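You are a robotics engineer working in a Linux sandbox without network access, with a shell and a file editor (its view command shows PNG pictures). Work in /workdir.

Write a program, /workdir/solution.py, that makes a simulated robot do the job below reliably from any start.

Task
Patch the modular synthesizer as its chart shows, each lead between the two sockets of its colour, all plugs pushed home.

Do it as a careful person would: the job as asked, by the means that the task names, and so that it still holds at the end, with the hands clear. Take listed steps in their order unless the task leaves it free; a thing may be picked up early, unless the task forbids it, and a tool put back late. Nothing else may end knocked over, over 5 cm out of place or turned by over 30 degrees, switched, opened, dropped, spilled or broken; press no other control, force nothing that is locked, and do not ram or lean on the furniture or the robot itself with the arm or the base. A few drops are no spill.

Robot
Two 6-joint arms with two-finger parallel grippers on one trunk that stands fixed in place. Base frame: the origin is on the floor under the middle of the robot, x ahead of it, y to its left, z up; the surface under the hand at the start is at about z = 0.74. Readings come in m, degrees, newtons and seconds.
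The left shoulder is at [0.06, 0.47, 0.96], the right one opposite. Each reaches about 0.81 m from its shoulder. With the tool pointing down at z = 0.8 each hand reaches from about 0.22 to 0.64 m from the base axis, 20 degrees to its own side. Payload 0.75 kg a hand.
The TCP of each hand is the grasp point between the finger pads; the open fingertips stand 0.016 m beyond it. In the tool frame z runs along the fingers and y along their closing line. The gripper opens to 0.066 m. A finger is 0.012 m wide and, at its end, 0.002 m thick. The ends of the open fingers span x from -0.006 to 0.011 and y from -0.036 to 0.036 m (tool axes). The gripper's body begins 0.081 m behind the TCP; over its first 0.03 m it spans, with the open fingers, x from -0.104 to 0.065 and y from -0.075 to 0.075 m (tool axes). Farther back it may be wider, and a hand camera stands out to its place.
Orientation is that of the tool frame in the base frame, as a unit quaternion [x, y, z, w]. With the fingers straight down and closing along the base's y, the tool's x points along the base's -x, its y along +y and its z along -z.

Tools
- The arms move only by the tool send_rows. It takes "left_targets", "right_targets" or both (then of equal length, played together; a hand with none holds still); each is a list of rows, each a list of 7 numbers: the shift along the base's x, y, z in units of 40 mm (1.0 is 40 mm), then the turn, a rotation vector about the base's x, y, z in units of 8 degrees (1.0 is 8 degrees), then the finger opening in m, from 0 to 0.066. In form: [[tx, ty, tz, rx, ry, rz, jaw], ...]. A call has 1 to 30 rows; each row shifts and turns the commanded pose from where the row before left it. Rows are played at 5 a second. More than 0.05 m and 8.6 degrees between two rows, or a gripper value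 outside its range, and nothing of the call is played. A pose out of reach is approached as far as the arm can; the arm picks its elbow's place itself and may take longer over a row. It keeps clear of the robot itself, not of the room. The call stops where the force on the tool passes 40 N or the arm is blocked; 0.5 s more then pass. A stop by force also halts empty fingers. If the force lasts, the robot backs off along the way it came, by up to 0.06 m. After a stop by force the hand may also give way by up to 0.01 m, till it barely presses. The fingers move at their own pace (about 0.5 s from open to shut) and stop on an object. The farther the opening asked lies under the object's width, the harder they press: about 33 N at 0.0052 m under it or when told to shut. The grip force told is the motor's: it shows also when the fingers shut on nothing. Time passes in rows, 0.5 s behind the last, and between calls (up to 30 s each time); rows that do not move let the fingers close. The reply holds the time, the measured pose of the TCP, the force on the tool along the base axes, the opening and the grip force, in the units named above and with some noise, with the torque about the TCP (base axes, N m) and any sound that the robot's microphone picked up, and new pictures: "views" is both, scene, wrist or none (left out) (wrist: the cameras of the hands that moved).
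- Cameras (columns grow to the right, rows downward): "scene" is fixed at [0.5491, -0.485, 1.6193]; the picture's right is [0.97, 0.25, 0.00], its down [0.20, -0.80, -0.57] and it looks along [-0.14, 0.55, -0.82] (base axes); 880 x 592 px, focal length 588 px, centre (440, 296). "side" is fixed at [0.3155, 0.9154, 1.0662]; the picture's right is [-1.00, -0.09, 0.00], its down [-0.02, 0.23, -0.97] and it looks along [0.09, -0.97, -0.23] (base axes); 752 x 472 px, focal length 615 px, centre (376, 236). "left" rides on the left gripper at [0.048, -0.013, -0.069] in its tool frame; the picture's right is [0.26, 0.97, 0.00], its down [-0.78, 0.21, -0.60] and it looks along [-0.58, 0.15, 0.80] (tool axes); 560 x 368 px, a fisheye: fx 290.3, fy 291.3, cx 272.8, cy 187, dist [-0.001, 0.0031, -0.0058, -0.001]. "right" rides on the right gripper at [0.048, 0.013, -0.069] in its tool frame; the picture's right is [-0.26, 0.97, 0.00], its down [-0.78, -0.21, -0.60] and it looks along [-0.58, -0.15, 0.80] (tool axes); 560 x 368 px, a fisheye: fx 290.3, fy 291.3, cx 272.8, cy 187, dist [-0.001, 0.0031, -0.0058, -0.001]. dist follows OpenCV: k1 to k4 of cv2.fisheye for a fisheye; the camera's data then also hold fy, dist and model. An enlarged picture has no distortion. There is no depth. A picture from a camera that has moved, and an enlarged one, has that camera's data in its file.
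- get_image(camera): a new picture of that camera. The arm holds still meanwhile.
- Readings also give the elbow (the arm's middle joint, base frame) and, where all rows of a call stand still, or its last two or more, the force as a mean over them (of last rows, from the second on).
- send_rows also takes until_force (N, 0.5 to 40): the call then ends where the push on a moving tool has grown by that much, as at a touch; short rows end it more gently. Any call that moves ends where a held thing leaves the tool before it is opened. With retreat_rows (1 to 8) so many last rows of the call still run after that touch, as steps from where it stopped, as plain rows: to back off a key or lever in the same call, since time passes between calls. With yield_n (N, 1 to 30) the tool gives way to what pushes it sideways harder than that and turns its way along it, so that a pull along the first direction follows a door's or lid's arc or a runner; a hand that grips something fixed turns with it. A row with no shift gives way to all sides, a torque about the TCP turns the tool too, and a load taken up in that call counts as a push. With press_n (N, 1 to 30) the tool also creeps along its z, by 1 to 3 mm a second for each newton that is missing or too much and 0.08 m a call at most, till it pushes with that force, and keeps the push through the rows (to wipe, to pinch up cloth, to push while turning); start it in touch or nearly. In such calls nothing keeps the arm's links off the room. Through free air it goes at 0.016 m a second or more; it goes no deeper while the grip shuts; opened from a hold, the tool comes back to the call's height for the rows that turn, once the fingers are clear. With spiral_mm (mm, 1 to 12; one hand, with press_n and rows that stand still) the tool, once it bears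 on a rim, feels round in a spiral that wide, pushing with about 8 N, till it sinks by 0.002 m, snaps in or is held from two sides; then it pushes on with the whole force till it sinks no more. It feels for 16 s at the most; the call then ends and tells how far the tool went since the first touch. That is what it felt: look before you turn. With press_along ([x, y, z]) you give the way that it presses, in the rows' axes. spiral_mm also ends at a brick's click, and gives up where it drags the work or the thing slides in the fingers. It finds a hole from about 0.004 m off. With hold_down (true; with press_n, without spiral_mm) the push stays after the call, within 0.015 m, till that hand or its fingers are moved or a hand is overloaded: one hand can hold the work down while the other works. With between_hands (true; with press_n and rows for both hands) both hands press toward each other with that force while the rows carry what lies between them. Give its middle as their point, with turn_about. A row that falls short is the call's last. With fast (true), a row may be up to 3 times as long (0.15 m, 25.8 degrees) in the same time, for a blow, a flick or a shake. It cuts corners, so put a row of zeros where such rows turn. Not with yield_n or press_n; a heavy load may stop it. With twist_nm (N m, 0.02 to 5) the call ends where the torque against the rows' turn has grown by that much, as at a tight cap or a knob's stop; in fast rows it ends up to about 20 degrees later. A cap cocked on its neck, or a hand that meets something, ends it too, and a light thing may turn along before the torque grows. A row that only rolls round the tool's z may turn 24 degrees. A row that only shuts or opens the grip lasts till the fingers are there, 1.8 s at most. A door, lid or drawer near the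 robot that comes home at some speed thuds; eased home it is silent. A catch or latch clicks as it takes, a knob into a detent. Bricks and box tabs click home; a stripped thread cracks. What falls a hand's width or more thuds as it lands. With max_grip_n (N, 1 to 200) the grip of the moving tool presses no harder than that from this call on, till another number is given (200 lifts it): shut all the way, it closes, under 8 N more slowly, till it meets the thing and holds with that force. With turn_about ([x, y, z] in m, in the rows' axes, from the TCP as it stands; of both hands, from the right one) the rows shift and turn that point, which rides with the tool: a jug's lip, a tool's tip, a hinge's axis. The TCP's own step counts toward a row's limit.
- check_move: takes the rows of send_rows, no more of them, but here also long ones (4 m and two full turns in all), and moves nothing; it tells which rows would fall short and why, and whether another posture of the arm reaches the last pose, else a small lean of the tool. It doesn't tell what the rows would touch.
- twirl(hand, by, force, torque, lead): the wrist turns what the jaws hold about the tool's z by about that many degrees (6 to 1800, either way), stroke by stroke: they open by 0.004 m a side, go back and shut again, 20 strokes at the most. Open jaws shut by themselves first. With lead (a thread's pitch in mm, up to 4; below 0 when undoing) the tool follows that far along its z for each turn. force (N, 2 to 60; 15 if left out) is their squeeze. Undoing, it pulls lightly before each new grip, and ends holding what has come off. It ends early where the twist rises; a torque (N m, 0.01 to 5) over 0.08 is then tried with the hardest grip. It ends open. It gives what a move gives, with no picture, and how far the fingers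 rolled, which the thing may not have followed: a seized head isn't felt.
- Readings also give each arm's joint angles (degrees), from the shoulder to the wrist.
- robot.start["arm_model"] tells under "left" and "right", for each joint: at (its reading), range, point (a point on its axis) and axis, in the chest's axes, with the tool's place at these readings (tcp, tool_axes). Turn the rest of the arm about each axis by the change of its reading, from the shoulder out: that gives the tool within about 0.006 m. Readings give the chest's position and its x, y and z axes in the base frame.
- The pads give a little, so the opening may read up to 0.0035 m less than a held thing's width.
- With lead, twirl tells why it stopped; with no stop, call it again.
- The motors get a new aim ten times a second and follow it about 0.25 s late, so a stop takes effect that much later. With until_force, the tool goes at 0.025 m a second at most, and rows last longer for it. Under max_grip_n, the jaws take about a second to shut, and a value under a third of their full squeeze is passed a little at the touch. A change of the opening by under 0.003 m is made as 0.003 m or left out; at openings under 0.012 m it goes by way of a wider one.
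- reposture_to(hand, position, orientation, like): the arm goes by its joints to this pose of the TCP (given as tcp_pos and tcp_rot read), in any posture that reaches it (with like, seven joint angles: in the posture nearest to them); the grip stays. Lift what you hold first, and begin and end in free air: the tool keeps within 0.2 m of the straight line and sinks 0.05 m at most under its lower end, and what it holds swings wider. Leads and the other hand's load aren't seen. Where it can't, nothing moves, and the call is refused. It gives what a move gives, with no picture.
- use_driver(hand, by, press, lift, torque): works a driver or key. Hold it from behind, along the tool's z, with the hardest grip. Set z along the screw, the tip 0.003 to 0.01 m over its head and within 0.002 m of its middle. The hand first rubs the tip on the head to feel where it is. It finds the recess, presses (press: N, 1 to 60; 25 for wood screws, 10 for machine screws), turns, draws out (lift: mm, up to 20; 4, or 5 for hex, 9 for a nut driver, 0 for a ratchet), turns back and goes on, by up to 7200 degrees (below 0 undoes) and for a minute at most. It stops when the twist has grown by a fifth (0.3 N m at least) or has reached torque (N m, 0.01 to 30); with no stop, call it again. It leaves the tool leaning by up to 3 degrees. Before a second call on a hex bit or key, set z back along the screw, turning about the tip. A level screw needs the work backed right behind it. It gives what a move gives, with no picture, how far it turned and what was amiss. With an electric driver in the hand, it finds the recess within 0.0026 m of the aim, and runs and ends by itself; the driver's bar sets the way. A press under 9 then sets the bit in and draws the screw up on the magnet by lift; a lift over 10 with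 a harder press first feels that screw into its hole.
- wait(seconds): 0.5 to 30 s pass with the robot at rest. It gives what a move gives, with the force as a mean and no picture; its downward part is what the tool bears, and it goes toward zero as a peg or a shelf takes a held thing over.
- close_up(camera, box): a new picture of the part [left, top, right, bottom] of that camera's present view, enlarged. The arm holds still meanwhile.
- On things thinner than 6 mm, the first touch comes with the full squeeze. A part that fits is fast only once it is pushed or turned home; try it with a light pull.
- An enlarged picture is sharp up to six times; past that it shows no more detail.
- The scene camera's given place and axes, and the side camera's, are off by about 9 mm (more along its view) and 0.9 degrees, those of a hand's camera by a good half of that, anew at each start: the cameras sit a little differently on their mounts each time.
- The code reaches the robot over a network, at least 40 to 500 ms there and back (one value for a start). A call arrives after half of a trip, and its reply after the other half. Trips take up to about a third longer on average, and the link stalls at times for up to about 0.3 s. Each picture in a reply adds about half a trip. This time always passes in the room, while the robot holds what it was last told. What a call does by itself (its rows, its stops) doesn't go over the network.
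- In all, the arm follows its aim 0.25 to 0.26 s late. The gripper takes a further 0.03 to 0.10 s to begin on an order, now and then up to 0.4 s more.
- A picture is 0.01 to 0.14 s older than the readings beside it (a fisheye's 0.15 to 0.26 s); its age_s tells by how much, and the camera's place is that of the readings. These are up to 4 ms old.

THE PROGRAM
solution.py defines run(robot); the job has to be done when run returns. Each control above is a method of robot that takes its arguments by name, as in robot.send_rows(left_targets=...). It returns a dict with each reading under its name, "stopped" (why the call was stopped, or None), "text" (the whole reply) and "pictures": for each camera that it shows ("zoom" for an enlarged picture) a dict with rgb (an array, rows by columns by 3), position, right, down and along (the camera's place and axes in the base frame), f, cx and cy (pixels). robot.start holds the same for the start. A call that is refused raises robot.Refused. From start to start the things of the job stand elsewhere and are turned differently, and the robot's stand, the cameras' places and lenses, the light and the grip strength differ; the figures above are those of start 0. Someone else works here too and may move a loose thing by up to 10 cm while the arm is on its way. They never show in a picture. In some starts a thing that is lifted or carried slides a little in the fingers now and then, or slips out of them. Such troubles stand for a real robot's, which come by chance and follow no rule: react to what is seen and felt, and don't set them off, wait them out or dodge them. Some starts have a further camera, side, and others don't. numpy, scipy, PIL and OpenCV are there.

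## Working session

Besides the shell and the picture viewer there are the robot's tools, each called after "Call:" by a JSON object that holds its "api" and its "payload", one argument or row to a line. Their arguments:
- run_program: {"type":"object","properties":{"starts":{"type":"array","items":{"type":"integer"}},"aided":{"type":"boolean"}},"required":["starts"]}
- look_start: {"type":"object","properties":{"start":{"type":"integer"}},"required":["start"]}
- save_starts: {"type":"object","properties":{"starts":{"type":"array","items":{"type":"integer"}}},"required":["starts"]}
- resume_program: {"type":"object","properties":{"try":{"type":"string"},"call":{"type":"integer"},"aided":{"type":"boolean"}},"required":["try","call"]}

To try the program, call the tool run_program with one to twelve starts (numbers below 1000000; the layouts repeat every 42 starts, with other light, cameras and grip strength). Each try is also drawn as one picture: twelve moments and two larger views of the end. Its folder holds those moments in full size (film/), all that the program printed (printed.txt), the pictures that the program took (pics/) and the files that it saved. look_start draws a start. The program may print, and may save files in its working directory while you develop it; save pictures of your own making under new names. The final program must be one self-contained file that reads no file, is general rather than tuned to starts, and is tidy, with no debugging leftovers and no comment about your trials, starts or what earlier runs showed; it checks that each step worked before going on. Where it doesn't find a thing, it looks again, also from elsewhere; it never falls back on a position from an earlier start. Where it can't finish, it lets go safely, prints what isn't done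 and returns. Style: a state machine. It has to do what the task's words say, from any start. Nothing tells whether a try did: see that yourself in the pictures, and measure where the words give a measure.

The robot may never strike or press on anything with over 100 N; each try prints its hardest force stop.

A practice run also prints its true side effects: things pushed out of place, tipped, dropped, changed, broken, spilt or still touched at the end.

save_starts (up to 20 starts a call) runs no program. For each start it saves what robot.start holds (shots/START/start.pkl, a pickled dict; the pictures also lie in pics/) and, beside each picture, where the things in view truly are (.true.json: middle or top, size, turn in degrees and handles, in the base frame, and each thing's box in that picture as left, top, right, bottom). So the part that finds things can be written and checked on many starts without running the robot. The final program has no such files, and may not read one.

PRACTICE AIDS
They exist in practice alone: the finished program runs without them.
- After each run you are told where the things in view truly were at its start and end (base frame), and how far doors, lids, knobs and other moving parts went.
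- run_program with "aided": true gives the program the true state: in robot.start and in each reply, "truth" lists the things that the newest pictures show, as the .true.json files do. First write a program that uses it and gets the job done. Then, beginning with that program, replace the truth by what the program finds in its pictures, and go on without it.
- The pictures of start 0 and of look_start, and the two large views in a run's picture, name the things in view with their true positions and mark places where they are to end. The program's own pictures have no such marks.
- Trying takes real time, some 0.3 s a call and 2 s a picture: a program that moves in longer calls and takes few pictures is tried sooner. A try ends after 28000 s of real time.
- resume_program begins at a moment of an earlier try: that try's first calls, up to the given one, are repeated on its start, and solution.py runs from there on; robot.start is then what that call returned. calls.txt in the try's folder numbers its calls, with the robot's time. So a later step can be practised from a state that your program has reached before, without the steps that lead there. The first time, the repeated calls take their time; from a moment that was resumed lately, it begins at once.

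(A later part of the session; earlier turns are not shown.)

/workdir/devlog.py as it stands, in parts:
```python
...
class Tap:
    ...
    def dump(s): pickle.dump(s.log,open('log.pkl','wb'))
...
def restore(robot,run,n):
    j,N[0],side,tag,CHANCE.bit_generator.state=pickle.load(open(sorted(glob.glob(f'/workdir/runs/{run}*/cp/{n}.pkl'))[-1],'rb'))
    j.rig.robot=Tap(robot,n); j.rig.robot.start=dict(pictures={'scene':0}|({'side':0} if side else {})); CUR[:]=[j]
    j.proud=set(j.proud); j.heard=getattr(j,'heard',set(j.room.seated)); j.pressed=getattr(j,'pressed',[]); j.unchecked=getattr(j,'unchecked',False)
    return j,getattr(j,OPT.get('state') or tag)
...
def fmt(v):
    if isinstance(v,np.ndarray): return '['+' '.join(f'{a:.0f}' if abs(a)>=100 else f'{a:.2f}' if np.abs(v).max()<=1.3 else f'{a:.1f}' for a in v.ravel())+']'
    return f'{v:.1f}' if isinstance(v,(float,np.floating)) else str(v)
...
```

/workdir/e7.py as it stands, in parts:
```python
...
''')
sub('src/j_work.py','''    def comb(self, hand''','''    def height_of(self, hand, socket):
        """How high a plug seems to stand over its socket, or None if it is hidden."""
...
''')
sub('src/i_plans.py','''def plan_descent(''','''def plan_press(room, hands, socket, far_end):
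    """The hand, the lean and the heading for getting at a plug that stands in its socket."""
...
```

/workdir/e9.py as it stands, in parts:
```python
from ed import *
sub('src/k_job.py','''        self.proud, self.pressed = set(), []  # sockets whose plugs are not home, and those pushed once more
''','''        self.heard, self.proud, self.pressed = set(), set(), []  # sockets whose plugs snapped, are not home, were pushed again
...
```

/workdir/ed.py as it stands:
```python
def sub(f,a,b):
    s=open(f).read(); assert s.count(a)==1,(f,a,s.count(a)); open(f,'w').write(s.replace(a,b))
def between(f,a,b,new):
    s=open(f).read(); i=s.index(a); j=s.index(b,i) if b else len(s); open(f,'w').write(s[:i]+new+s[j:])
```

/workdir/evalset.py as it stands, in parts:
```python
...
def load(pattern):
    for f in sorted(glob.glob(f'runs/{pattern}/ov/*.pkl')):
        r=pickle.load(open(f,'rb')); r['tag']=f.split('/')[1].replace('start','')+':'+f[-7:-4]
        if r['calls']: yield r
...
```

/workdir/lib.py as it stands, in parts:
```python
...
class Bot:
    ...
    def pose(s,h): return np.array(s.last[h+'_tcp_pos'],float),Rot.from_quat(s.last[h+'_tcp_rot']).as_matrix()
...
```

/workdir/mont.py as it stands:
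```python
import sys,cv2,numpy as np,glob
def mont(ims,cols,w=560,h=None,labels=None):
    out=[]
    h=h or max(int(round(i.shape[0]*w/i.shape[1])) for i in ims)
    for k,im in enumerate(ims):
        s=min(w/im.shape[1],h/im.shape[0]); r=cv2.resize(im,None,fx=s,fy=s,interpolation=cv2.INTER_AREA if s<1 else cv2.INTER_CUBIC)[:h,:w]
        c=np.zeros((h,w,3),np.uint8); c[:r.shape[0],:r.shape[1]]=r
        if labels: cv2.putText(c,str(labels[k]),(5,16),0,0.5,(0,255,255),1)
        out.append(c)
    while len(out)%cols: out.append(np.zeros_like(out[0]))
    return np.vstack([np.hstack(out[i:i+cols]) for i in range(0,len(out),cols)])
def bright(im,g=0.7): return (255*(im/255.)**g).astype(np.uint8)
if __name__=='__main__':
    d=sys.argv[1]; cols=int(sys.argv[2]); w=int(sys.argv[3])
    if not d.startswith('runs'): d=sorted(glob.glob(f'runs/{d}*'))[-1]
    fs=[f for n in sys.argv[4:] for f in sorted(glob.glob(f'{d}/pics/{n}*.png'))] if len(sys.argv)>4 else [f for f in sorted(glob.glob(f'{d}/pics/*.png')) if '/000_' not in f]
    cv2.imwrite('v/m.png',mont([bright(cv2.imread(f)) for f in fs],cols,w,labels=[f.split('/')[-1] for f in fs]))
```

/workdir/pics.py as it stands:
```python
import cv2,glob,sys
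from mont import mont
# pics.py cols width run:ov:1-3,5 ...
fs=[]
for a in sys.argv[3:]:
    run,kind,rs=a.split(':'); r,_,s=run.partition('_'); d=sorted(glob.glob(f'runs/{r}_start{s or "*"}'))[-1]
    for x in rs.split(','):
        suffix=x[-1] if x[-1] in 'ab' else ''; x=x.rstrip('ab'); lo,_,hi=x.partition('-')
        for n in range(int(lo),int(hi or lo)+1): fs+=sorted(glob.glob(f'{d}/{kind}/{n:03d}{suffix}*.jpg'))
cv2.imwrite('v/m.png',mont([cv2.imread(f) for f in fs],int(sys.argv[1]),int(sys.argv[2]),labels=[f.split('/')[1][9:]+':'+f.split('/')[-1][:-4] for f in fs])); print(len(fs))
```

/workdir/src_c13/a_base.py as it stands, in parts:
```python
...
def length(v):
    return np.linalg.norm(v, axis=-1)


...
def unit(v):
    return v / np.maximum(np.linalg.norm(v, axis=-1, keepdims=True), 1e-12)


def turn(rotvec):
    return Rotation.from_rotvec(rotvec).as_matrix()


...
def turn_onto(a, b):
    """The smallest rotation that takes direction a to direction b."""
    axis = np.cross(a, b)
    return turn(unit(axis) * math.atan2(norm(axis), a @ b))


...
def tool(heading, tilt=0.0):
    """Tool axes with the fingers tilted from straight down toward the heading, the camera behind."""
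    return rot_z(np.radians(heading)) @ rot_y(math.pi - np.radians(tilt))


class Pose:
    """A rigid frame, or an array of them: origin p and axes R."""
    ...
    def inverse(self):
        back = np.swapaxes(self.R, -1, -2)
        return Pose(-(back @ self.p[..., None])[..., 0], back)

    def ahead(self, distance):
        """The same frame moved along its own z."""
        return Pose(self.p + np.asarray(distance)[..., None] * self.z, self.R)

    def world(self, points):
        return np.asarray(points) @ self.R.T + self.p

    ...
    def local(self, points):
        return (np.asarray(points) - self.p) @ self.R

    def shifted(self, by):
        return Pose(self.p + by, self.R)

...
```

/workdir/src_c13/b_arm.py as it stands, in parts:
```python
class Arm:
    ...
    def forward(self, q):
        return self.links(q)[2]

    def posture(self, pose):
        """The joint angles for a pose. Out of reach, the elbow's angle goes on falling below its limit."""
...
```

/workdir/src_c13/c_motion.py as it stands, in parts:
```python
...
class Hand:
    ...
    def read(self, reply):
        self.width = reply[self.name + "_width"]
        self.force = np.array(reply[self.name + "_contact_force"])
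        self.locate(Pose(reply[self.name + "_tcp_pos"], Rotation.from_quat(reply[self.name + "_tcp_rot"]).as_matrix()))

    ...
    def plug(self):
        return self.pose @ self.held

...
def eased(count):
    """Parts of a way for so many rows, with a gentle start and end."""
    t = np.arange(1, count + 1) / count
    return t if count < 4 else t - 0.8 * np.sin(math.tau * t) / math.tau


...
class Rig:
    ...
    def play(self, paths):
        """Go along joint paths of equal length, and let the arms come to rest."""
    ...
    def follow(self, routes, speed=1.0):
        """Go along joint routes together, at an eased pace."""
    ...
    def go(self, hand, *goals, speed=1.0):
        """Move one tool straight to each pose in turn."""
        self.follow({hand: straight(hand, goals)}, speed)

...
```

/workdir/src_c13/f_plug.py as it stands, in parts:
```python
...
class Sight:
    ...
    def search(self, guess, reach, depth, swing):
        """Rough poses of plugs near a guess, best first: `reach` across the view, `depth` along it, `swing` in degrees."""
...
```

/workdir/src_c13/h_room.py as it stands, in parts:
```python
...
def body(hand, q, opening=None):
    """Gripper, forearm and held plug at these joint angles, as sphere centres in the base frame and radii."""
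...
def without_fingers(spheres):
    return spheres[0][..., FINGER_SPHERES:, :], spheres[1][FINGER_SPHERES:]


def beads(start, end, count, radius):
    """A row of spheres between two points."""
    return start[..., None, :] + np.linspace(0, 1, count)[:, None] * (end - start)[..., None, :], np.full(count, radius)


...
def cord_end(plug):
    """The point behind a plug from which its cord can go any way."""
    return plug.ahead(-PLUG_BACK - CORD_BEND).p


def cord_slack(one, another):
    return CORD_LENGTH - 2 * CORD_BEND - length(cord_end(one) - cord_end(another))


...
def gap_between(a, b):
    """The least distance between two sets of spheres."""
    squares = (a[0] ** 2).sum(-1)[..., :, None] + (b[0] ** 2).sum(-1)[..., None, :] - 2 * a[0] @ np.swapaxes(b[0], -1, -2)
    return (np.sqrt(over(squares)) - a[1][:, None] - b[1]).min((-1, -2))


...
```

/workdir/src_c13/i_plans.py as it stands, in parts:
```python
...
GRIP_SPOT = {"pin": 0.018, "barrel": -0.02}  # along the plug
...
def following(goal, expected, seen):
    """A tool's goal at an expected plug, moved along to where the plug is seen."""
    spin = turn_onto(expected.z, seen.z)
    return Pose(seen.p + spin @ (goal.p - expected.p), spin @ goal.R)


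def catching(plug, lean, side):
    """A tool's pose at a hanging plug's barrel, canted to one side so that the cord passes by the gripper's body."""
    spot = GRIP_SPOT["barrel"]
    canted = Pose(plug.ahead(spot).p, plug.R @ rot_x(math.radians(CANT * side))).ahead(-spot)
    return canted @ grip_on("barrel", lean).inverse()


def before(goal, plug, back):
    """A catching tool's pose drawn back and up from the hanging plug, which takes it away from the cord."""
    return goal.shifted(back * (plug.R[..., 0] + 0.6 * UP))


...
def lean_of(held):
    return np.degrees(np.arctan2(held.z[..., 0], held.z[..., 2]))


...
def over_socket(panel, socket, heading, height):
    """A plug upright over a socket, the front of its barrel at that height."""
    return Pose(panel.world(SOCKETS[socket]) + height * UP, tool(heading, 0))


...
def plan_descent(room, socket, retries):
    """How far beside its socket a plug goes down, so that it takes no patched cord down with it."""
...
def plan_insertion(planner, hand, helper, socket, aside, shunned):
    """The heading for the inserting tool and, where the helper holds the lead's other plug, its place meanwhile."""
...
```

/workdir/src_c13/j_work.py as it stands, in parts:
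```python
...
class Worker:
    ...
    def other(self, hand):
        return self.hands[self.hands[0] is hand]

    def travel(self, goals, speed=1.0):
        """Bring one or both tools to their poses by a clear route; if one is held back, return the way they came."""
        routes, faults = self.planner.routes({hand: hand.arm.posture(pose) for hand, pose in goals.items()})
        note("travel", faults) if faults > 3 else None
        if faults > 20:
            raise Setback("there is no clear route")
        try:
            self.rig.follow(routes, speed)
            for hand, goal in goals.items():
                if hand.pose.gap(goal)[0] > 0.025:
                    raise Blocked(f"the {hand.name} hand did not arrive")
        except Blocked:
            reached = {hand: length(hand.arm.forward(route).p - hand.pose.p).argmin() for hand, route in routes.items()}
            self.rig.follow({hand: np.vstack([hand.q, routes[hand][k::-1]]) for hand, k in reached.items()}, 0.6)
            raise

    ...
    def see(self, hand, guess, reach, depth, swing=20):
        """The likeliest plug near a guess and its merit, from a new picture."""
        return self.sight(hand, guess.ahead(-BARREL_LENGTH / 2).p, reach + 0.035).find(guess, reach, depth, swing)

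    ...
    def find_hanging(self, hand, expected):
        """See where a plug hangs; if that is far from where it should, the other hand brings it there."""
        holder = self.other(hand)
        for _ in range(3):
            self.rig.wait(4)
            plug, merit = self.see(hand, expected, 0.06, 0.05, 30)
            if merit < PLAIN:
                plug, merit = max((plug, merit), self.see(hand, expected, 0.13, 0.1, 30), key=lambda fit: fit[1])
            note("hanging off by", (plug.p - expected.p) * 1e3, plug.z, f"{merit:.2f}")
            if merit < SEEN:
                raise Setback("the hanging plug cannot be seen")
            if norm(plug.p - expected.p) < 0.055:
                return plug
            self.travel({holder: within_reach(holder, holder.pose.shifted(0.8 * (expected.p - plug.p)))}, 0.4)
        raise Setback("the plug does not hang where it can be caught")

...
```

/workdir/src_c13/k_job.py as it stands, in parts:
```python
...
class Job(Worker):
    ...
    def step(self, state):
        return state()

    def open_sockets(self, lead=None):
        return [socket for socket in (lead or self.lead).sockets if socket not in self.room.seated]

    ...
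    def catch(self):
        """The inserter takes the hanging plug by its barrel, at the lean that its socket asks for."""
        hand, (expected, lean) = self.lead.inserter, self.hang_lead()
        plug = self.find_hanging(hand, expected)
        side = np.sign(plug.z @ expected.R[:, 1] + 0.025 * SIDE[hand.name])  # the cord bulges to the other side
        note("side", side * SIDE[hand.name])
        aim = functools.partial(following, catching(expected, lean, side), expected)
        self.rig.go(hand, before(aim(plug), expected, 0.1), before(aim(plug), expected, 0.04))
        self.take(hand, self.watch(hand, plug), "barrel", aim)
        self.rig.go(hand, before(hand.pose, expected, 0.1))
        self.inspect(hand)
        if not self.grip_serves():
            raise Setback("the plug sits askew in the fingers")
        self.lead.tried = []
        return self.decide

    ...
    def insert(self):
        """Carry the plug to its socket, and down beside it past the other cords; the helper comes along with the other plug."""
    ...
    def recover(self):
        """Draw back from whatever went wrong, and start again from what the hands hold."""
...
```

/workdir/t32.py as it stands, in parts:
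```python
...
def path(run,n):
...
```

```bash
cd /workdir && cat > t73.py <<'E'
import pickle,sys,glob
from devlog import *
class Refused(Exception): pass
j,_,_,_,st=pickle.load(open('runs/039_start60/cp/608.pkl','rb')); CHANCE.bit_generator.state=st
s=j; lead, socket, panel = s.lead, s.open_sockets()[0], s.room.panel
hand, helper, aside = lead.inserter, s.other(lead.inserter), plan_descent(s.room, socket, len(lead.shunned))
heading, waiting, faults = plan_insertion(s.planner, hand, helper, socket, aside, lead.shunned)
print(heading,faults,(waiting.p - panel.world(SOCKETS[socket])) * 1e3)
hover = over_socket(panel, socket, heading, HOVER).shifted(aside)
goals={hand: hover @ hand.held.inverse(),helper: waiting}
routes,f=s.planner.routes({h: h.arm.posture(p) for h,p in goals.items()})
print(f)
F=s.planner.faults(routes,goals)
a,b=(h.arm.forward(routes[h])@h.held for h in (hand,helper))
cord=beads(cord_end(a),cord_end(b),8,0.002)
g=gap_between(cord,without_fingers(body(hand,routes[hand])))
for k in range(21): print(k,fmt(a[k].local(cord_end(b)[k])*1e3),'%.1f slack %.0f gap %.0f'%(F[k],1e3*cord_slack(a,b)[k],1e3*g[k]))
E
python3 t73.py; cat src/c_motion.py
```

```text
-60.08472337085299 0.0 [185.7461 -20.006  212.0249]
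0.0
0 [-93.8 -64.1 -213] 1.2 slack 11 gap 26
1 [-88.8 -51.0 -211] 0.0 slack 20 gap 20
2 [-88.4 -40.5 -209] 0.0 slack 24 gap 17
3 [-90.8 -32.5 -208] 0.0 slack 25 gap 17
4 [-94.6 -26.5 -207] 0.0 slack 25 gap 17
5 [-98.8 -21.9 -207] 0.0 slack 24 gap 18
6 [-103 -18.1 -206] 0.0 slack 22 gap 20
7 [-107 -14.5 -204] 0.0 slack 21 gap 21
8 [-110 -10.8 -202] 0.0 slack 22 gap 23
9 [-112 -6.7 -199] 0.0 slack 23 gap 25
10 [-115 -1.9 -194] 0.0 slack 25 gap 28
11 [-116 3.6 -188] 0.0 slack 28 gap 30
12 [-118 10.0 -181] 0.0 slack 32 gap 34
13 [-119 17.3 -172] 0.0 slack 36 gap 38
14 [-121 25.7 -162] 0.0 slack 40 gap 42
15 [-122 35.3 -151] 0.0 slack 44 gap 42
16 [-123 46.1 -137] 0.7 slack 47 gap 42
17 [-123 58.0 -122] 1.8 slack 49 gap 42
18 [-123 71.0 -103] 2.8 slack 49 gap 42
19 [-122 84.7 -81.7] 3.6 slack 46 gap 42
20 [-120 98.4 -55.9] 6.1 slack 40 gap 42
OPEN = 0.066


class Setback(Exception):
    """A step did not work; the state machine looks again and recovers."""


class Blocked(Setback):
    """Something has held a moving hand back."""


class Hand:
    """One arm with its readings, the slack in its joints and the plug that it holds."""

    DEAD_BAND = np.radians([0.17, 0.76, 0.42, 0.18, 0.2, 0.2])
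    BREAKAWAY = np.radians([0.09, 0.13, 0.14, 0.22, 0.25, 0.25])
    STIFFNESS = vec(65, 255, 385, 80, 130, 35)

    def __init__(self, start, name):
        self.name, self.arm = name, Arm(start, name)
        self.offsets, self.slack, self.lens_shift = np.zeros(6), np.zeros(6), np.zeros(3)
        self.gains = np.ones(3, np.float32)
        self.jaw = OPEN
        self.hold, self.held = None, None
        self.read(start)
        self.fisheye = Camera(start["pictures"][name])
        self.mount = self.pose.inverse() @ self.fisheye.pose

    def read(self, reply):
        self.width = reply[self.name + "_width"]
        self.force = np.array(reply[self.name + "_contact_force"])
        self.locate(Pose(reply[self.name + "_tcp_pos"], Rotation.from_quat(reply[self.name + "_tcp_rot"]).as_matrix()))

    def locate(self, told):
        """Take the tool's pose as the motors tell it, and correct it by the joints' offsets."""
        self.q = self.arm.posture(told) + self.offsets
        self.pose = self.arm.forward(self.q)

    @property
    def eye(self):
        return self.pose @ self.mount.shifted(self.lens_shift)

    @property
    def plug(self):
        return self.pose @ self.held

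    def rows(self, path):
        """Rows that lead along the joint path; they cross each joint's dead band where it reverses."""
        slacks, slack = [self.slack], np.zeros(6)
        for change in np.diff([self.q, *path], axis=0):
            slack = np.clip(slack + change / self.BREAKAWAY, -1, 1)
            slacks.append(slack)
        return self.steps(np.array([self.q, *path]) + np.array(slacks) * self.DEAD_BAND), slack

    def steps(self, aims):
        """Rows that take the motors' aim from each of these postures to the next."""
        poses = self.arm.forward(aims - self.offsets)
        turns = rotvec_of(poses.R[1:] @ np.swapaxes(poses.R[:-1], 1, 2))
        return np.c_[np.diff(poses.p, axis=0) / 0.04, np.degrees(turns) / 8, np.full(len(turns), self.jaw)]

    def still(self, count):
        return [[0] * 6 + [self.jaw]] * count

    def note_slack(self, before, goal, slack):
        """Work out where in its dead band each joint has come to rest."""
        moved = self.q - before
        left_over = slack + (goal - self.q) / self.DEAD_BAND
        if np.abs(moved).max() > math.radians(8):
            self.slack = slack
        else:
            trust = np.where(np.abs(moved) > self.BREAKAWAY, 0.55, 0.2)
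            self.slack = left_over + trust * (np.clip(moved / self.BREAKAWAY, -1, 1) - left_over)


def eased(count):
    """Parts of a way for so many rows, with a gentle start and end."""
    t = np.arange(1, count + 1) / count
    return t if count < 4 else t - 0.8 * np.sin(math.tau * t) / math.tau


def straight(hand, goals):
    """The joint route on which the tool goes straight to each of the goals in turn."""
    poses = [hand.pose]
    for goal in goals:
        distance, angle = poses[-1].gap(goal)
        poses += [poses[-1].toward(goal, part) for part in np.linspace(0, 1, 2 + int(max(distance / 0.015, angle / 4)))[1:]]
    route = np.array([hand.arm.posture(pose) for pose in poses])
    strain = hand.arm.strain(route, margin=3)
    if strain.max() > strain[0] + 0.5 or np.abs(np.diff(route, axis=0)).max() > 0.8:
        raise Setback(f"the {hand.name} hand cannot reach its aim")
    return route


class Rig:
    """Both arms and their cameras."""

    def __init__(self, robot):
        self.robot = robot
        self.hands = [Hand(robot.start, name) for name in HANDS]
        self.scene = Camera(robot.start["pictures"]["scene"])
        self.snapped = False  # whether a plug was heard to snap home

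    def listen(self, reply):
        self.snapped |= "snap" in str(reply.get("heard"))

    def take(self, reply):
        """Take in the readings of a reply."""
        self.listen(reply)
        for hand in self.hands:
            hand.read(reply)
        for hand in self.hands:
            if hand.hold and hand.width < 0.0025:
                hand.hold = None
                raise Setback(f"the plug slipped out of the {hand.name} hand")

    def send(self, rows):
        """Play rows for one or both hands."""
        reply = self.robot.send_rows(**{hand.name + "_targets": targets for hand, targets in rows.items()})
        if reply["stopped"]:
            for hand in rows:
                hand.slack = np.zeros(6)
        self.take(reply)
        if reply["stopped"]:
            raise Blocked(reply["stopped"].split(" (the readings")[0])

    def wait(self, seconds):
        self.take(self.robot.wait(seconds=seconds))

    def play(self, paths):
        """Go along joint paths of equal length, and let the arms come to rest."""
        plans = {hand: (hand.q, *hand.rows(path)) for hand, path in paths.items()}
        longest = np.max([np.maximum(length(rows[:, :3]) / 1.24, length(rows[:, 3:6]) / 1.07)
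                          for _, rows, _ in plans.values()], axis=0)
        pieces = np.ceil(longest + 1e-9).astype(int)
        targets = {}
        for hand, (_, rows, _) in plans.items():
            rows[:, :6] /= pieces[:, None]
            targets[hand] = np.repeat(rows, pieces, axis=0).tolist() + hand.still(2)
        for first in range(0, pieces.sum() + 2, 30):
            self.send({hand: rows[first:first + 30] for hand, rows in targets.items()})
        for hand, (before, _, slack) in plans.items():
            hand.note_slack(before, paths[hand][-1], slack)

    def follow(self, routes, speed=1.0):
        """Go along joint routes together, at an eased pace."""
        marks = {}
        for hand, route in routes.items():
            poses = hand.arm.forward(route)
            gaps = np.array([poses[i].gap(poses[i + 1]) for i in range(len(route) - 1)]) / (0.024, 4.4)
            swings = np.degrees(np.abs(np.diff(route, axis=0)).max(1)) / 7
            marks[hand] = np.r_[0, np.cumsum(np.maximum(gaps.max(1), swings) + 1e-6)] / speed
        total = math.ceil(max(mark[-1] for mark in marks.values()))
        legs = math.ceil(total / 26)
        for leg in range(legs):
            parts = (leg + eased(math.ceil(total / legs))) / legs
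            self.play({hand: np.array([np.interp(parts * marks[hand][-1], marks[hand], joint) for joint in route.T]).T
                       for hand, route in routes.items()})

    def go(self, hand, *goals, speed=1.0):
        """Move one tool straight to each pose in turn."""
        self.follow({hand: straight(hand, goals)}, speed)

    def grip(self, hand, opening, rows=1):
        hand.jaw = opening
        self.send({hand: hand.still(rows)})

    def push_down(self, hand, pose, force):
        """Push the held plug down from a pose, with a sway so that it does not jam.

        Each joint aims beyond the pose by what the force bends it.
        """
        torques = hand.arm.torques(hand.q, hand.plug.p, -force * UP)
        outward = (pose.p - hand.arm.shoulder) * (1, 1, 0)
        reach = 0.005 - 0.002 * ramp(norm(outward), 0.57, 0.63)  # a stretched arm is stiffer
        sway = reach * np.sin(np.linspace(0, math.tau, 13))[:, None] * unit(outward)
        aims = hand.arm.posture(pose.shifted(sway)) + torques / hand.STIFFNESS + 0.8 * np.clip(2 * torques, -1, 1) * hand.DEAD_BAND
        onset = np.linspace(hand.q + hand.slack * hand.DEAD_BAND, aims[0], 3, endpoint=False)
        self.send({hand: hand.steps(np.vstack([onset, aims])).tolist() + hand.still(2)})
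        hand.slack = (aims[-1] - hand.q) / hand.DEAD_BAND

    def overview(self, point, radius):
        """An enlarged picture from the scene camera of what lies within a radius of a point."""
        size = vec(*self.scene.rgb.shape[1::-1])
        middle, half = np.clip(self.scene.project(point), 0, size), self.scene.focal[0] * radius / norm(point - self.scene.pose.p)
        return self.close_up("scene", [*np.maximum(middle - half, 0), *np.minimum(middle + half, size)])

    def close_up(self, camera, box):
        reply = self.robot.close_up(camera=camera, box=[int(edge) for edge in box])
        self.listen(reply)
        return Camera(reply["pictures"]["zoom"])

    def picture(self, hand, box):
        """An enlarged picture of a part of the hand's view, with the camera at its corrected place."""
        camera = self.close_up(hand.name, box)
        hand.locate(camera.pose @ hand.mount.inverse())
        camera.pose = hand.eye
        return camera

    def look(self, hand, point, radius):
        """An enlarged picture of what lies within a radius of a point."""
        hand.fisheye.pose = hand.eye
        height, width = hand.fisheye.rgb.shape[:2]
        half = np.clip(hand.fisheye.focal[0] * math.atan2(radius, norm(point - hand.eye.p)), 45, 200)
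        u, v = np.clip(hand.fisheye.project(point), 10, (width - 10, height - 10))
        return self.picture(hand, [max(u - half, 0), max(v - half, 0), min(u + half, width), min(v + half, height)])
```

```bash
cd /workdir && python3 - <<'E'
from ed import *
f='src/c_motion.py'
between(f,'        """Go along joint routes together, at an eased pace."""','    def go(self, hand',
'''        """Go along joint routes of equal length in step with each other, at an eased pace."""
        needs = []
        for hand, route in routes.items():
            poses = hand.arm.forward(route)
            gaps = np.array([poses[i].gap(poses[i + 1]) for i in range(len(route) - 1)]) / (0.024, 4.4)
            needs += [*gaps.T, np.degrees(np.abs(np.diff(route, axis=0)).max(1)) / 7]
        marks = np.r_[0, np.cumsum(np.max(needs, axis=0) + 1e-6)] / speed
        legs = math.ceil(marks[-1] / 26)
        for leg in range(legs):
            parts = (leg + eased(math.ceil(marks[-1] / legs))) / legs
            self.play({hand: np.array([np.interp(parts * marks[-1], marks, joint) for joint in route.T]).T for hand, route in routes.items()})

''')
f='src/j_work.py'
sub(f,"""            reached = {hand: length(hand.arm.forward(route).p - hand.pose.p).argmin() for hand, route in routes.items()}
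            self.rig.follow({hand: np.vstack([hand.q, routes[hand][k::-1]]) for hand, k in reached.items()}, 0.6)
""","""            reached = sum(length(route - hand.q) for hand, route in routes.items()).argmin()
            self.rig.follow({hand: np.vstack([hand.q, route[reached::-1]]) for hand, route in routes.items()}, 0.6)
""")
E
sed -n '/def follow/,/def grip/p' src/c_motion.py; cat ed.py; cat t59.py
```

```text
    def follow(self, routes, speed=1.0):
        """Go along joint routes of equal length in step with each other, at an eased pace."""
        needs = []
        for hand, route in routes.items():
            poses = hand.arm.forward(route)
            gaps = np.array([poses[i].gap(poses[i + 1]) for i in range(len(route) - 1)]) / (0.024, 4.4)
            needs += [*gaps.T, np.degrees(np.abs(np.diff(route, axis=0)).max(1)) / 7]
        marks = np.r_[0, np.cumsum(np.max(needs, axis=0) + 1e-6)] / speed
        legs = math.ceil(marks[-1] / 26)
        for leg in range(legs):
            parts = (leg + eased(math.ceil(marks[-1] / legs))) / legs
            self.play({hand: np.array([np.interp(parts * marks[-1], marks, joint) for joint in route.T]).T for hand, route in routes.items()})

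    def go(self, hand, *goals, speed=1.0):
        """Move one tool straight to each pose in turn."""
        self.follow({hand: straight(hand, goals)}, speed)

    def grip(self, hand, opening, rows=1):
def sub(f,a,b):
    s=open(f).read(); assert s.count(a)==1,(f,a,s.count(a)); open(f,'w').write(s.replace(a,b))
def between(f,a,b,new):
    s=open(f).read(); i=s.index(a); j=s.index(b,i) if b else len(s); open(f,'w').write(s[:i]+new+s[j:])
"all catches of a run: geometry and outcome"
import glob,re,sys,numpy as np
for f in sorted(glob.glob(f'runs/{sys.argv[1]}*/notes.txt')):
    for blk in re.split(r'\n(?=\d+ )',open(f).read()):
        h=blk.split('\n')[0].split()
        if h[1]!='catch': continue
        m=re.search(r'catch (\S+) \[(.*?)\] \[(.*?)\] (\S+) (\S+)',blk); o=re.search(r'(\d+) hanging off by \[(.*?)\] \[(.*?)\] (\S+)',blk)
        T=re.findall(r'(\d+) take 0.0 \[(.*?)\] (\S+)',blk); e=re.search(r'!! \d+ catch: (.*)',blk); w=re.search(r'width (\S+)',blk)
        if len(sys.argv)>2 and not e: continue
        if not o: print(f[5:16],h[0],h[2][:4],e and e[1]); continue
        ax=np.array(o[3].split(),float); hd=np.radians(float(m[4])); fw=np.array([np.cos(hd),np.sin(hd),0]); lf=np.array([-np.sin(hd),np.cos(hd),0])
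        side='L' if 'left' in blk else 'R'
        print(f[14:16],h[0],h[2][:3],side,f'ln{float(m[5]):.0f} tf{np.degrees(ax@fw):.0f} tl{np.degrees(ax@lf):.0f} p{T[0][0] if T else o[1]}',' '.join('['+' '.join(f'{float(v):.0f}' for v in t[1].split())+']' for t in T),w[1] if w else '',('!!'+e[1][-28:]) if e else '')
```

```bash
cd /workdir && python3 - <<'E'
from ed import *
f='src/j_work.py'
sub(f,"reached = sum(length(route - hand.q) for hand, route in routes.items()).argmin()","reached = min(length(route - hand.q).argmin() for hand, route in routes.items())")
E
for r in 037 038 039; do python3 t59.py $r; done > /tmp/c.txt; wc -l /tmp/c.txt; python3 - <<'E'
import re,numpy as np
L=open('/tmp/c.txt').read().splitlines()
rows=[]
for l in L:
    m=re.search(r'tf(-?\d+) tl(-?\d+)',l)
    if not m: print(l); continue
    tf,tl=int(m[1]),int(m[2]); rows.append((np.hypot(tf,tl),tf,tl,l))
rows.sort(reverse=True)
print(np.percentile([r[0] for r in rows],[10,50,90]))
for r in rows[:30]: print(r[3])
print('---- others with trouble')
for r in rows[30:]:
    if '!!' in r[3] or r[3].count('[')>=3: print(r[3])
E
```

```text
185 /tmp/c.txt
038_start45 757 blue the plug slipped out of the right hand
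[ 4.24264069  5.65685425 10.3001013 ]
57 278 whi R ln38 tf22 tl-24 p99   !! hanging plug cannot be seen
60 894 yel L ln30 tf-16 tl-26 p326 [3 -0 3] [1 0 0] 0.0 !! left hand missed the barrel
60 672 yel R ln30 tf9 tl29 p239   !! hang where it can be caught
60 860 yel L ln30 tf6 tl-29 p315 [26 -4 -16] [12 -1 -5] [1 -1 1] 0.0 !! left hand missed the barrel
60 816 yel L ln30 tf-7 tl-24 p292 [5 1 2] [-1 -0 1] 0.0 !! left hand missed the barrel
60 626 yel L ln30 tf-10 tl21 p226 [12 7 -2] [-0 1 -0] 0.0 !! left hand missed the barrel
60 837 yel L ln30 tf-11 tl-20 p301 [2 -1 2] [0 0 -0] 0.0 !! left hand missed the barrel
47 425 ora R ln30 tf5 tl19 p149   !!hanging plug is out of sight
47 432 ora R ln30 tf7 tl17 p152   !! hanging plug cannot be seen
47 463 ora R ln30 tf-17 tl-7 p161   !!ht hand cannot reach its aim
47 475 ora R ln30 tf-15 tl10 p170 [6 -2 -0]  !!ht hand cannot reach its aim
60 649 yel L ln30 tf-15 tl6 p235 [2 -2 -0] [-1 1 -0] 0.0 !! left hand missed the barrel
60 748 yel L ln30 tf-16 tl-1 p269 [11 4 -2] [0 0 0] 0.0 !! left hand missed the barrel
47 540 ora R ln30 tf-5 tl-15 p194 [5 -7 3] [0 -2 1] 12.7 
47 495 ora R ln30 tf2 tl15 p181 [6 -3 -3] [3 -1 -4] [5 -1 -3]  !!d does not get at the barrel
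45 120 whi L ln30 tf-8 tl11 p43 [3 0 2] [0 0 -1] 12.8 
60 712 yel L ln30 tf-13 tl1 p256 [16 5 -5] [2 1 2] 0.0 !! left hand missed the barrel
60 735 yel R ln30 tf-12 tl-4 p260   !!hanging plug is out of sight
47 489 ora R ln30 tf11 tl2 p172   !! hanging plug cannot be seen
48 254 pin R ln30 tf-2 tl-8 p89 [3 1 2] [-0 -2 -1] 12.9 
55 559 pur R ln38 tf-8 tl-2 p195 [-1 -0 0] 12.3 
26 171 whi R ln30 tf8 tl-1 p66 [3 -2 1] [-1 0 1] 12.6 
22 616 yel L ln30 tf-8 tl-1 p224 [0 2 3] [3 2 1] [2 3 -0] 12.6 
22 516 red L ln30 tf0 tl8 p190 [3 1 2] [-0 -1 -2] [2 1 1] 12.6 
43 72 pur L ln30 tf7 tl3 p28 [3 -1 -0] [-1 1 0] 12.5 
46 357 ora L ln30 tf-7 tl2 p136 [1 -0 3] [0 1 1] 12.6 
51 369 ora R ln30 tf6 tl-4 p134 [2 2 1] [1 -0 -1] 12.6 
48 584 yel L ln30 tf-4 tl6 p205 [2 1 2] 12.6 
56 57 whi L ln30 tf5 tl5 p20 [1 0 1] 12.7 
43 184 whi R ln30 tf5 tl-5 p73 [3 -1 2] [0 -0 -1] 12.5 
---- others with trouble
29 176 whi R ln38 tf5 tl-5 p68 [3 -1 3] [-4 1 -3] [2 -0 2] 12.6 
61 652 blu L ln30 tf7 tl-0 p227 [4 -1 1] [-2 0 0] [0 0 -1] 12.6 
45 633 yel L ln30 tf4 tl5 p224 [4 1 5] [3 -3 -1] [-2 -0 -3] 12.5 
52 585 yel L ln30 tf1 tl6 p205 [-5 14 2] [3 -10 -0] [0 4 1] 12.5 
26 380 ora R ln30 tf1 tl6 p139 [1 1 3] [2 1 3] [4 1 2] 12.6 
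59 56 pin R ln30 tf1 tl-6 p20 [1 1 2] [-4 1 -3] [-2 0 -0] 12.9 
60 769 yel L ln30 tf-6 tl1 p278 [18 3 -5] [21 -2 -12] [1 -0 1] 0.0 !! left hand missed the barrel
58 613 yel L ln30 tf0 tl6 p232 [4 0 2] [5 2 -0] [1 -0 -0] 12.6 
53 607 yel L ln30 tf0 tl6 p213 [2 -0 3] [-2 -1 -3] [5 1 2] 12.6 
54 153 pur L ln30 tf3 tl5 p59 [4 0 2] [-3 0 -2] [1 0 2] 12.6 
53 345 ora L ln30 tf3 tl5 p121 [3 -1 1] [2 2 1] [2 0 2] 12.7 
29 424 ora R ln30 tf3 tl5 p160 [5 -1 3] [2 0 3] [-1 -1 -1] 12.6 
27 781 yel L ln30 tf-3 tl-5 p259 [4 0 1] [2 -1 -0] [1 0 0] 12.5 
61 60 whi L ln30 tf2 tl5 p22 [4 1 3] [-1 1 -3] [-1 -0 -3] 12.6 
59 167 pur L ln30 tf2 tl-5 p63 [3 -3 2] [-2 1 -1] [2 0 2] 12.9 
51 262 pin R ln30 tf2 tl-5 p96 [2 2 2] [3 -2 1] [-2 1 -2] 12.6 
52 266 pin R ln30 tf-2 tl-5 p96 [2 4 3] [0 -4 -1] [4 -1 3] 12.5 
48 489 red L ln30 tf-2 tl-5 p173 [1 -0 2] [-1 -2 -3] [0 -1 0] 12.9 
22 270 pin R ln30 tf-2 tl-5 p99 [2 4 1] [3 -0 -1] [-0 1 1] 12.6 
47 404 ora R ln30 tf5 tl1 p145 [-6 6 15] [1 1 3] [3 -4 -4] 0.0 !!right hand missed the barrel
45 430 ora R ln30 tf5 tl1 p154 [4 -1 2] [-5 1 -3] [2 -2 2] 12.8 
57 54 pur R ln30 tf1 tl-5 p20 [2 -1 2] [0 -0 3] [4 -1 4] 12.5 
57 183 pin R ln30 tf-1 tl-5 p69 [-0 -2 3] [1 -1 3] [-1 1 -2] 12.5 
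56 668 blu L ln30 tf-1 tl-5 p237 [1 -0 5] [2 -0 2] [0 1 -3] 12.7 
29 737 blu L ln34 tf5 tl0 p271 [2 1 3] [-2 -1 -3] [0 -0 2] 12.3 
29 405 ora R ln30 tf4 tl3 p152 [4 -1 3] [-2 4 1] [5 -1 2]  !!d does not get at the barrel
63 514 blu L ln30 tf0 tl-5 p186 [2 0 3] [2 -0 2] [-0 0 -0] 12.2 
23 674 blu L ln30 tf0 tl-5 p234 [2 -1 2] [-0 -0 -2] [0 -1 1] 12.7 
61 546 yel L ln30 tf-3 tl-4 p190 [2 0 4] [-2 1 -4] [0 -1 1] 12.6 
56 246 pin R ln30 tf-3 tl-4 p87 [-2 -0 -2] [0 -1 -2] [-1 -0 -1] 12.6 
59 397 ora L ln38 tf-5 tl0 p152 [1 1 3] [2 1 3] [-1 -0 0] 12.9 
43 396 ora R ln30 tf4 tl-2 p147 [4 -1 2] [2 -1 2] [-1 0 -1] 12.2 
27 682 red L ln30 tf2 tl-4 p224 [4 2 2] [2 -0 -0] [1 0 0] 12.8 
23 65 whi L ln30 tf-4 tl-2 p22 [2 -0 -2] [-2 -0 0] [2 -1 3] 12.4 
51 168 pur R ln30 tf-3 tl3 p64 [4 2 3] [-0 -1 -2] [-1 -0 -0] 12.5 
61 252 pin R ln30 tf-3 tl-3 p89 [-3 0 -3] [2 -1 -1] [0 0 0] 12.2 
58 270 whi L ln34 tf-3 tl-3 p105 [3 2 -0] [5 1 -1] [1 1 0] 12.6 
55 463 blu L ln30 tf4 tl1 p163 [4 1 1] [2 1 -0] [0 -0 -1] 12.7 
59 268 whi L ln30 tf-1 tl4 p114 [1 -4 -2] [0 -6 2] [2 -0 -1] 12.5 
29 291 pin R ln30 tf-1 tl-4 p110 [-1 1 -2] [-0 -0 -2] [0 0 -1] 12.6 
52 57 whi L ln34 tf-3 tl-2 p20 [2 -2 1] [-2 3 -1] [-2 1 -1] 12.1 
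63 302 ora R ln30 tf-3 tl-0 p113 [5 -5 -0] [4 -7 -3] [2 -2 -3] 12.6 
48 65 whi L ln30 tf-3 tl0 p23 [3 -0 1] [-2 -0 -2] [-0 0 -0] 12.6 
47 438 ora R ln30 tf2 tl-1 p154   !! hanging plug cannot be seen
```

```bash
cd /workdir && python3 - <<'E'
from ed import *
f='src/i_plans.py'
sub(f,'''def before(goal, plug, back):''','''def closing_on(upright, lean, side, plug):
    """The same for a plug that hangs aslant from a bent cord; the tool follows the slant only so far as it keeps off the cord."""
    slant, spot = np.clip(plug.z @ upright.R, (-1, -0.12, 0), (0.1, 0.12, 1)), GRIP_SPOT["barrel"]
    return catching(Pose(plug.ahead(spot).p, upright.R @ turn_onto(UP, unit(slant))).ahead(-spot), lean, side)


def before(goal, plug, back):''')
f='src/k_job.py'
sub(f,"aim = functools.partial(following, catching(expected, lean, side), expected)","aim = functools.partial(closing_on, expected, lean, side)")
f='src/j_work.py'
sub(f,"self.see(hand, expected, 0.13, 0.1, 30)","self.see(hand, expected, 0.13, 0.1, 40)")
E
cat > solution.py <<'E'
import sys; sys.path.insert(0,'/workdir')
from devlog import *
def run(robot):
    j,state=restore(robot,'039_start60',816)
    tried=[]
    for k in range(7):
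        j.lead.tried=tried=tried[-3:]
        try:
            j.step(j.catch); print('caught',lean_of(j.lead.inserter.held))
        except Setback as e:
            print(e); j.recover()
        if not j.other(j.lead.inserter).hold: break
    j.rig.robot.dump()
E
python3 - <<'E'
from dbg import *
e=Pose((0.4,0,1),tool(30)); p=Pose((0.41,0.01,1),turn(vec(0.05,0.06,0))@e.R)
a=closing_on(e,30,1,p); b=following(catching(e,30,1),e,p); print(a.gap(b))
E
```

```text
(2.220446049250313e-16, 2.905444439455831e-15)
```

Call:
{"api": "resume_program", "payload": {
  "try": "039_start60",
  "call": 816
}}

```text
start 60: the program ran to its end; ended at 1930 s after 137 calls; force stops 0; side effects: sy yellow b is still touched; sy yellow a is still touched; sy yellow lead is still touched; picture: runs/040_start60/film.png
truly, at the start (base frame, m): red synthesizer lead middle [0.271, 0.219, 0.743]; red synthesizer plug middle [0.29, 0.119, 0.747], turned -173.0 degrees; red synthesizer plug middle [0.327, 0.134, 0.747], turned -172.0 degrees; yellow synthesizer lead middle [0.363, -0.422, 0.743]; yellow synthesizer plug middle [0.316, -0.331, 0.747], turned 142.0 degrees; yellow synthesizer plug middle [0.354, -0.32, 0.747], turned 71.0 degrees; blue synthesizer lead middle [0.467, 0.23, 0.745]; blue synthesizer plug middle [0.394, 0.162, 0.747], turned -34.0 degrees; blue synthesizer plug middle [0.43, 0.131, 0.747], turned -29.0 degrees; white synthesizer lead middle [0.483, -0.444, 0.743]; white synthesizer plug middle [0.447, -0.348, 0.747], turned 136.0 degrees; white synthesizer plug middle [0.487, -0.342, 0.747], turned 65.0 degrees; purple synthesizer lead middle [0.503, 0.236, 0.744]; purple synthesizer plug middle [0.508, 0.136, 0.747], turned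 -25.0 degrees; purple synthesizer plug middle [0.523, 0.137, 0.747], turned 5.0 degrees; orange synthesizer lead middle [0.55, -0.392, 0.743]
truly, at the end (base frame, m): red synthesizer lead middle [0.46, -0.009, 0.92]; red synthesizer plug middle [0.483, 0.021, 0.821], turned 169.0 degrees; red synthesizer plug middle [0.433, -0.035, 0.821], turned 100.0 degrees; yellow synthesizer lead middle [0.416, 0.175, 1.202]; yellow synthesizer plug middle [0.456, 0.086, 1.316], turned -83.0 degrees; yellow synthesizer plug middle [0.398, 0.222, 1.08], turned 133.0 degrees; blue synthesizer lead middle [0.478, 0.212, 0.743]; blue synthesizer plug middle [0.396, 0.154, 0.747], turned 74.0 degrees; blue synthesizer plug middle [0.417, 0.13, 0.747], turned -17.0 degrees; white synthesizer lead middle [0.442, -0.084, 0.859]; white synthesizer plug middle [0.437, -0.143, 0.821], turned -179.0 degrees; white synthesizer plug middle [0.485, -0.034, 0.821], turned 52.0 degrees; purple synthesizer lead middle [0.429, -0.139, 0.862]; purple synthesizer plug middle [0.385, -0.145, 0.821], turned 107.0 degrees; purple synthesizer plug middle [0.487, -0.088, 0.821], turned 81.0 degrees; orange synthesizer lead middle [0.402, -0.131, 0.854]
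caught 33.951811482061665
caught 35.184515049726784
caught 32.89906948479413
caught 30.21999697756471
caught 25.992126173064456
caught 28.374625745887045
caught 32.746662170076874
```

```bash
cd /workdir && python3 t59.py 040 && sed -i "s/816)/626)/" solution.py && cat solution.py | head -5
```

```text
60 816 yel L ln30 tf-8 tl-24 p291 [3 0 1] [0 -1 1] 12.5 
60 833 yel L ln30 tf4 tl-10 p298 [3 2 -4] [1 -1 0] 12.6 
60 853 yel L ln30 tf8 tl-11 p305 [-0 0 3] [1 2 -4] [-0 -1 1] 12.6 
60 875 yel L ln30 tf-7 tl-12 p313 [2 1 -0] 12.6 
60 893 yel L ln30 tf-1 tl-12 p319 [2 1 2] [2 -1 1] 12.6 
60 913 yel L ln30 tf-1 tl-13 p326 [4 2 -0] [2 -2 1] [-1 -0 -0] 12.6 
60 935 yel L ln30 tf1 tl-13 p334 [0 -3 2] 12.5 
import sys; sys.path.insert(0,'/workdir')
from devlog import *
def run(robot):
    j,state=restore(robot,'039_start60',626)
    tried=[]
```

Call:
{"api": "resume_program", "payload": {
  "try": "039_start60",
  "call": 626
}}

```text
start 60: the program ran to its end; ended at 1490 s after 156 calls; force stops 0; side effects: sy yellow b is still touched; sy yellow lead is still touched; sy yellow a does not stay where it was left; picture: runs/041_start60/film.png
truly, at the start (base frame, m): red synthesizer lead middle [0.271, 0.219, 0.743]; red synthesizer plug middle [0.29, 0.119, 0.747], turned -173.0 degrees; red synthesizer plug middle [0.327, 0.134, 0.747], turned -172.0 degrees; yellow synthesizer lead middle [0.363, -0.422, 0.743]; yellow synthesizer plug middle [0.316, -0.331, 0.747], turned 142.0 degrees; yellow synthesizer plug middle [0.354, -0.32, 0.747], turned 71.0 degrees; blue synthesizer lead middle [0.467, 0.23, 0.745]; blue synthesizer plug middle [0.394, 0.162, 0.747], turned -34.0 degrees; blue synthesizer plug middle [0.43, 0.131, 0.747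], turned -29.0 degrees; white synthesizer lead middle [0.483, -0.444, 0.743]; white synthesizer plug middle [0.447, -0.348, 0.747], turned 136.0 degrees; white synthesizer plug middle [0.487, -0.342, 0.747], turned 65.0 degrees; purple synthesizer lead middle [0.503, 0.236, 0.744]; purple synthesizer plug middle [0.508, 0.136, 0.747], turned -25.0 degrees; purple synthesizer plug middle [0.523, 0.137, 0.747], turned 5.0 degrees; orange synthesizer lead middle [0.55, -0.392, 0.743]
truly, at the end (base frame, m): red synthesizer lead middle [0.46, -0.009, 0.92]; red synthesizer plug middle [0.483, 0.021, 0.821], turned 169.0 degrees; red synthesizer plug middle [0.433, -0.035, 0.821], turned 100.0 degrees; yellow synthesizer lead middle [0.413, 0.11, 1.112]; yellow synthesizer plug middle [0.387, 0.086, 0.959], turned 124.0 degrees; yellow synthesizer plug middle [0.36, 0.121, 1.236], turned 113.0 degrees; blue synthesizer lead middle [0.478, 0.212, 0.743]; blue synthesizer plug middle [0.396, 0.154, 0.747], turned 74.0 degrees; blue synthesizer plug middle [0.417, 0.13, 0.747], turned -17.0 degrees; white synthesizer lead middle [0.442, -0.084, 0.859]; white synthesizer plug middle [0.437, -0.143, 0.821], turned -179.0 degrees; white synthesizer plug middle [0.485, -0.034, 0.821], turned 52.0 degrees; purple synthesizer lead middle [0.429, -0.139, 0.862]; purple synthesizer plug middle [0.385, -0.145, 0.821], turned 107.0 degrees; purple synthesizer plug middle [0.487, -0.088, 0.821], turned 81.0 degrees; orange synthesizer lead middle [0.402, -0.131, 0.854]
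the left hand missed the barrel
the left hand missed the barrel
the left hand missed the barrel
the left hand missed the barrel
the left hand missed the barrel
the left hand missed the barrel
the left hand missed the barrel
```

```bash
cd /workdir && python3 t59.py 041 && ls runs/041_start60/ov | grep jpg | tr '\n' ' ' && grep -E "take|side|hanging" runs/041_start60/notes.txt | head -40
```

```text
60 626 yel L ln30 tf-13 tl18 p226 [4 1 3] [-2 -0 -1] 0.0 !! left hand missed the barrel
60 649 yel L ln30 tf-14 tl14 p235 [2 1 0] 0.0 !! left hand missed the barrel
60 669 yel L ln30 tf-13 tl4 p243 [2 -1 0] 0.0 !! left hand missed the barrel
60 690 yel L ln30 tf-10 tl18 p251 [4 1 1] [1 -0 1] 0.0 !! left hand missed the barrel
60 713 yel L ln30 tf-17 tl12 p260 [2 3 3] [1 -1 2] [-1 -1 -1] 0.0 !! left hand missed the barrel
60 738 yel L ln30 tf-9 tl18 p270 [4 -0 -0] [-0 0 1] 0.0 !! left hand missed the barrel
60 761 yel L ln30 tf-13 tl16 p279 [2 -0 1] 0.0 !! left hand missed the barrel
220.jpg 221.jpg 222.jpg 223.jpg 224.jpg 225.jpg 226.jpg 227.jpg 229.jpg 230.jpg 231.jpg 232.jpg 233.jpg 234.jpg 235.jpg 237.jpg 238.jpg 239.jpg 240.jpg 241.jpg 242.jpg 243.jpg 245.jpg 246.jpg 247.jpg 248.jpg 249.jpg 250.jpg 251.jpg 252.jpg 254.jpg 255.jpg 256.jpg 257.jpg 258.jpg 259.jpg 260.jpg 261.jpg 262.jpg 264.jpg 265.jpg 266.jpg 267.jpg 268.jpg 269.jpg 270.jpg 271.jpg 273.jpg 274.jpg 275.jpg 276.jpg 277.jpg 278.jpg 279.jpg    220 hanging off by [1.7 31.0 2.7] [0.06 0.39 -0.92] 1.15
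   220 side 1.0
   226 take 0.0 [4.3 0.6 2.7] -0.05
   227 take 0.0 [-1.5 -0.2 -1.3] -0.00
   229 hanging off by [7.2 11.5 6.9] [0.05 0.34 -0.94] 0.95
   229 side 1.0
   235 take 0.0 [1.6 1.1 0.5] -0.00
   237 hanging off by [-12.1 -23.2 -1.3] [0.06 0.23 -0.97] 1.12
   237 side 1.0
   243 take 0.0 [1.6 -1.1 0.4] 0.00
   245 hanging off by [-9.8 10.8 -4.6] [0.07 0.36 -0.93] 1.12
   245 side 1.0
   251 take 0.0 [3.5 0.8 0.7] 0.05
   252 take 0.0 [0.78 -0.24 1.09] -0.06
   254 hanging off by [13.2 -4.4 1.0] [-0.12 0.35 -0.93] 1.03
   254 side 1.0
   260 take 0.0 [1.8 2.7 3.0] 0.00
   261 take 0.0 [1.4 -0.9 2.2] -0.03
   262 take 0.0 [-0.66 -0.77 -0.54] -0.05
   264 hanging off by [-6.1 2.3 -2.7] [0.11 0.34 -0.93] 1.04
   264 side 1.0
   270 take 0.0 [4.2 -0.4 -0.0] -0.00
   271 take 0.0 [-0.34 0.47 0.52] -0.00
   273 hanging off by [3.1 5.8 -2.8] [0.18 0.31 -0.93] 1.05
   273 side 1.0
   279 take 0.0 [1.8 -0.3 0.9] 0.00
```

```bash
cd /workdir && python3 pics.py 4 450 041_60:ov:220,221,225-227,234-235,242-243,250-251,259-260,269-270,278
```

```text
16
```

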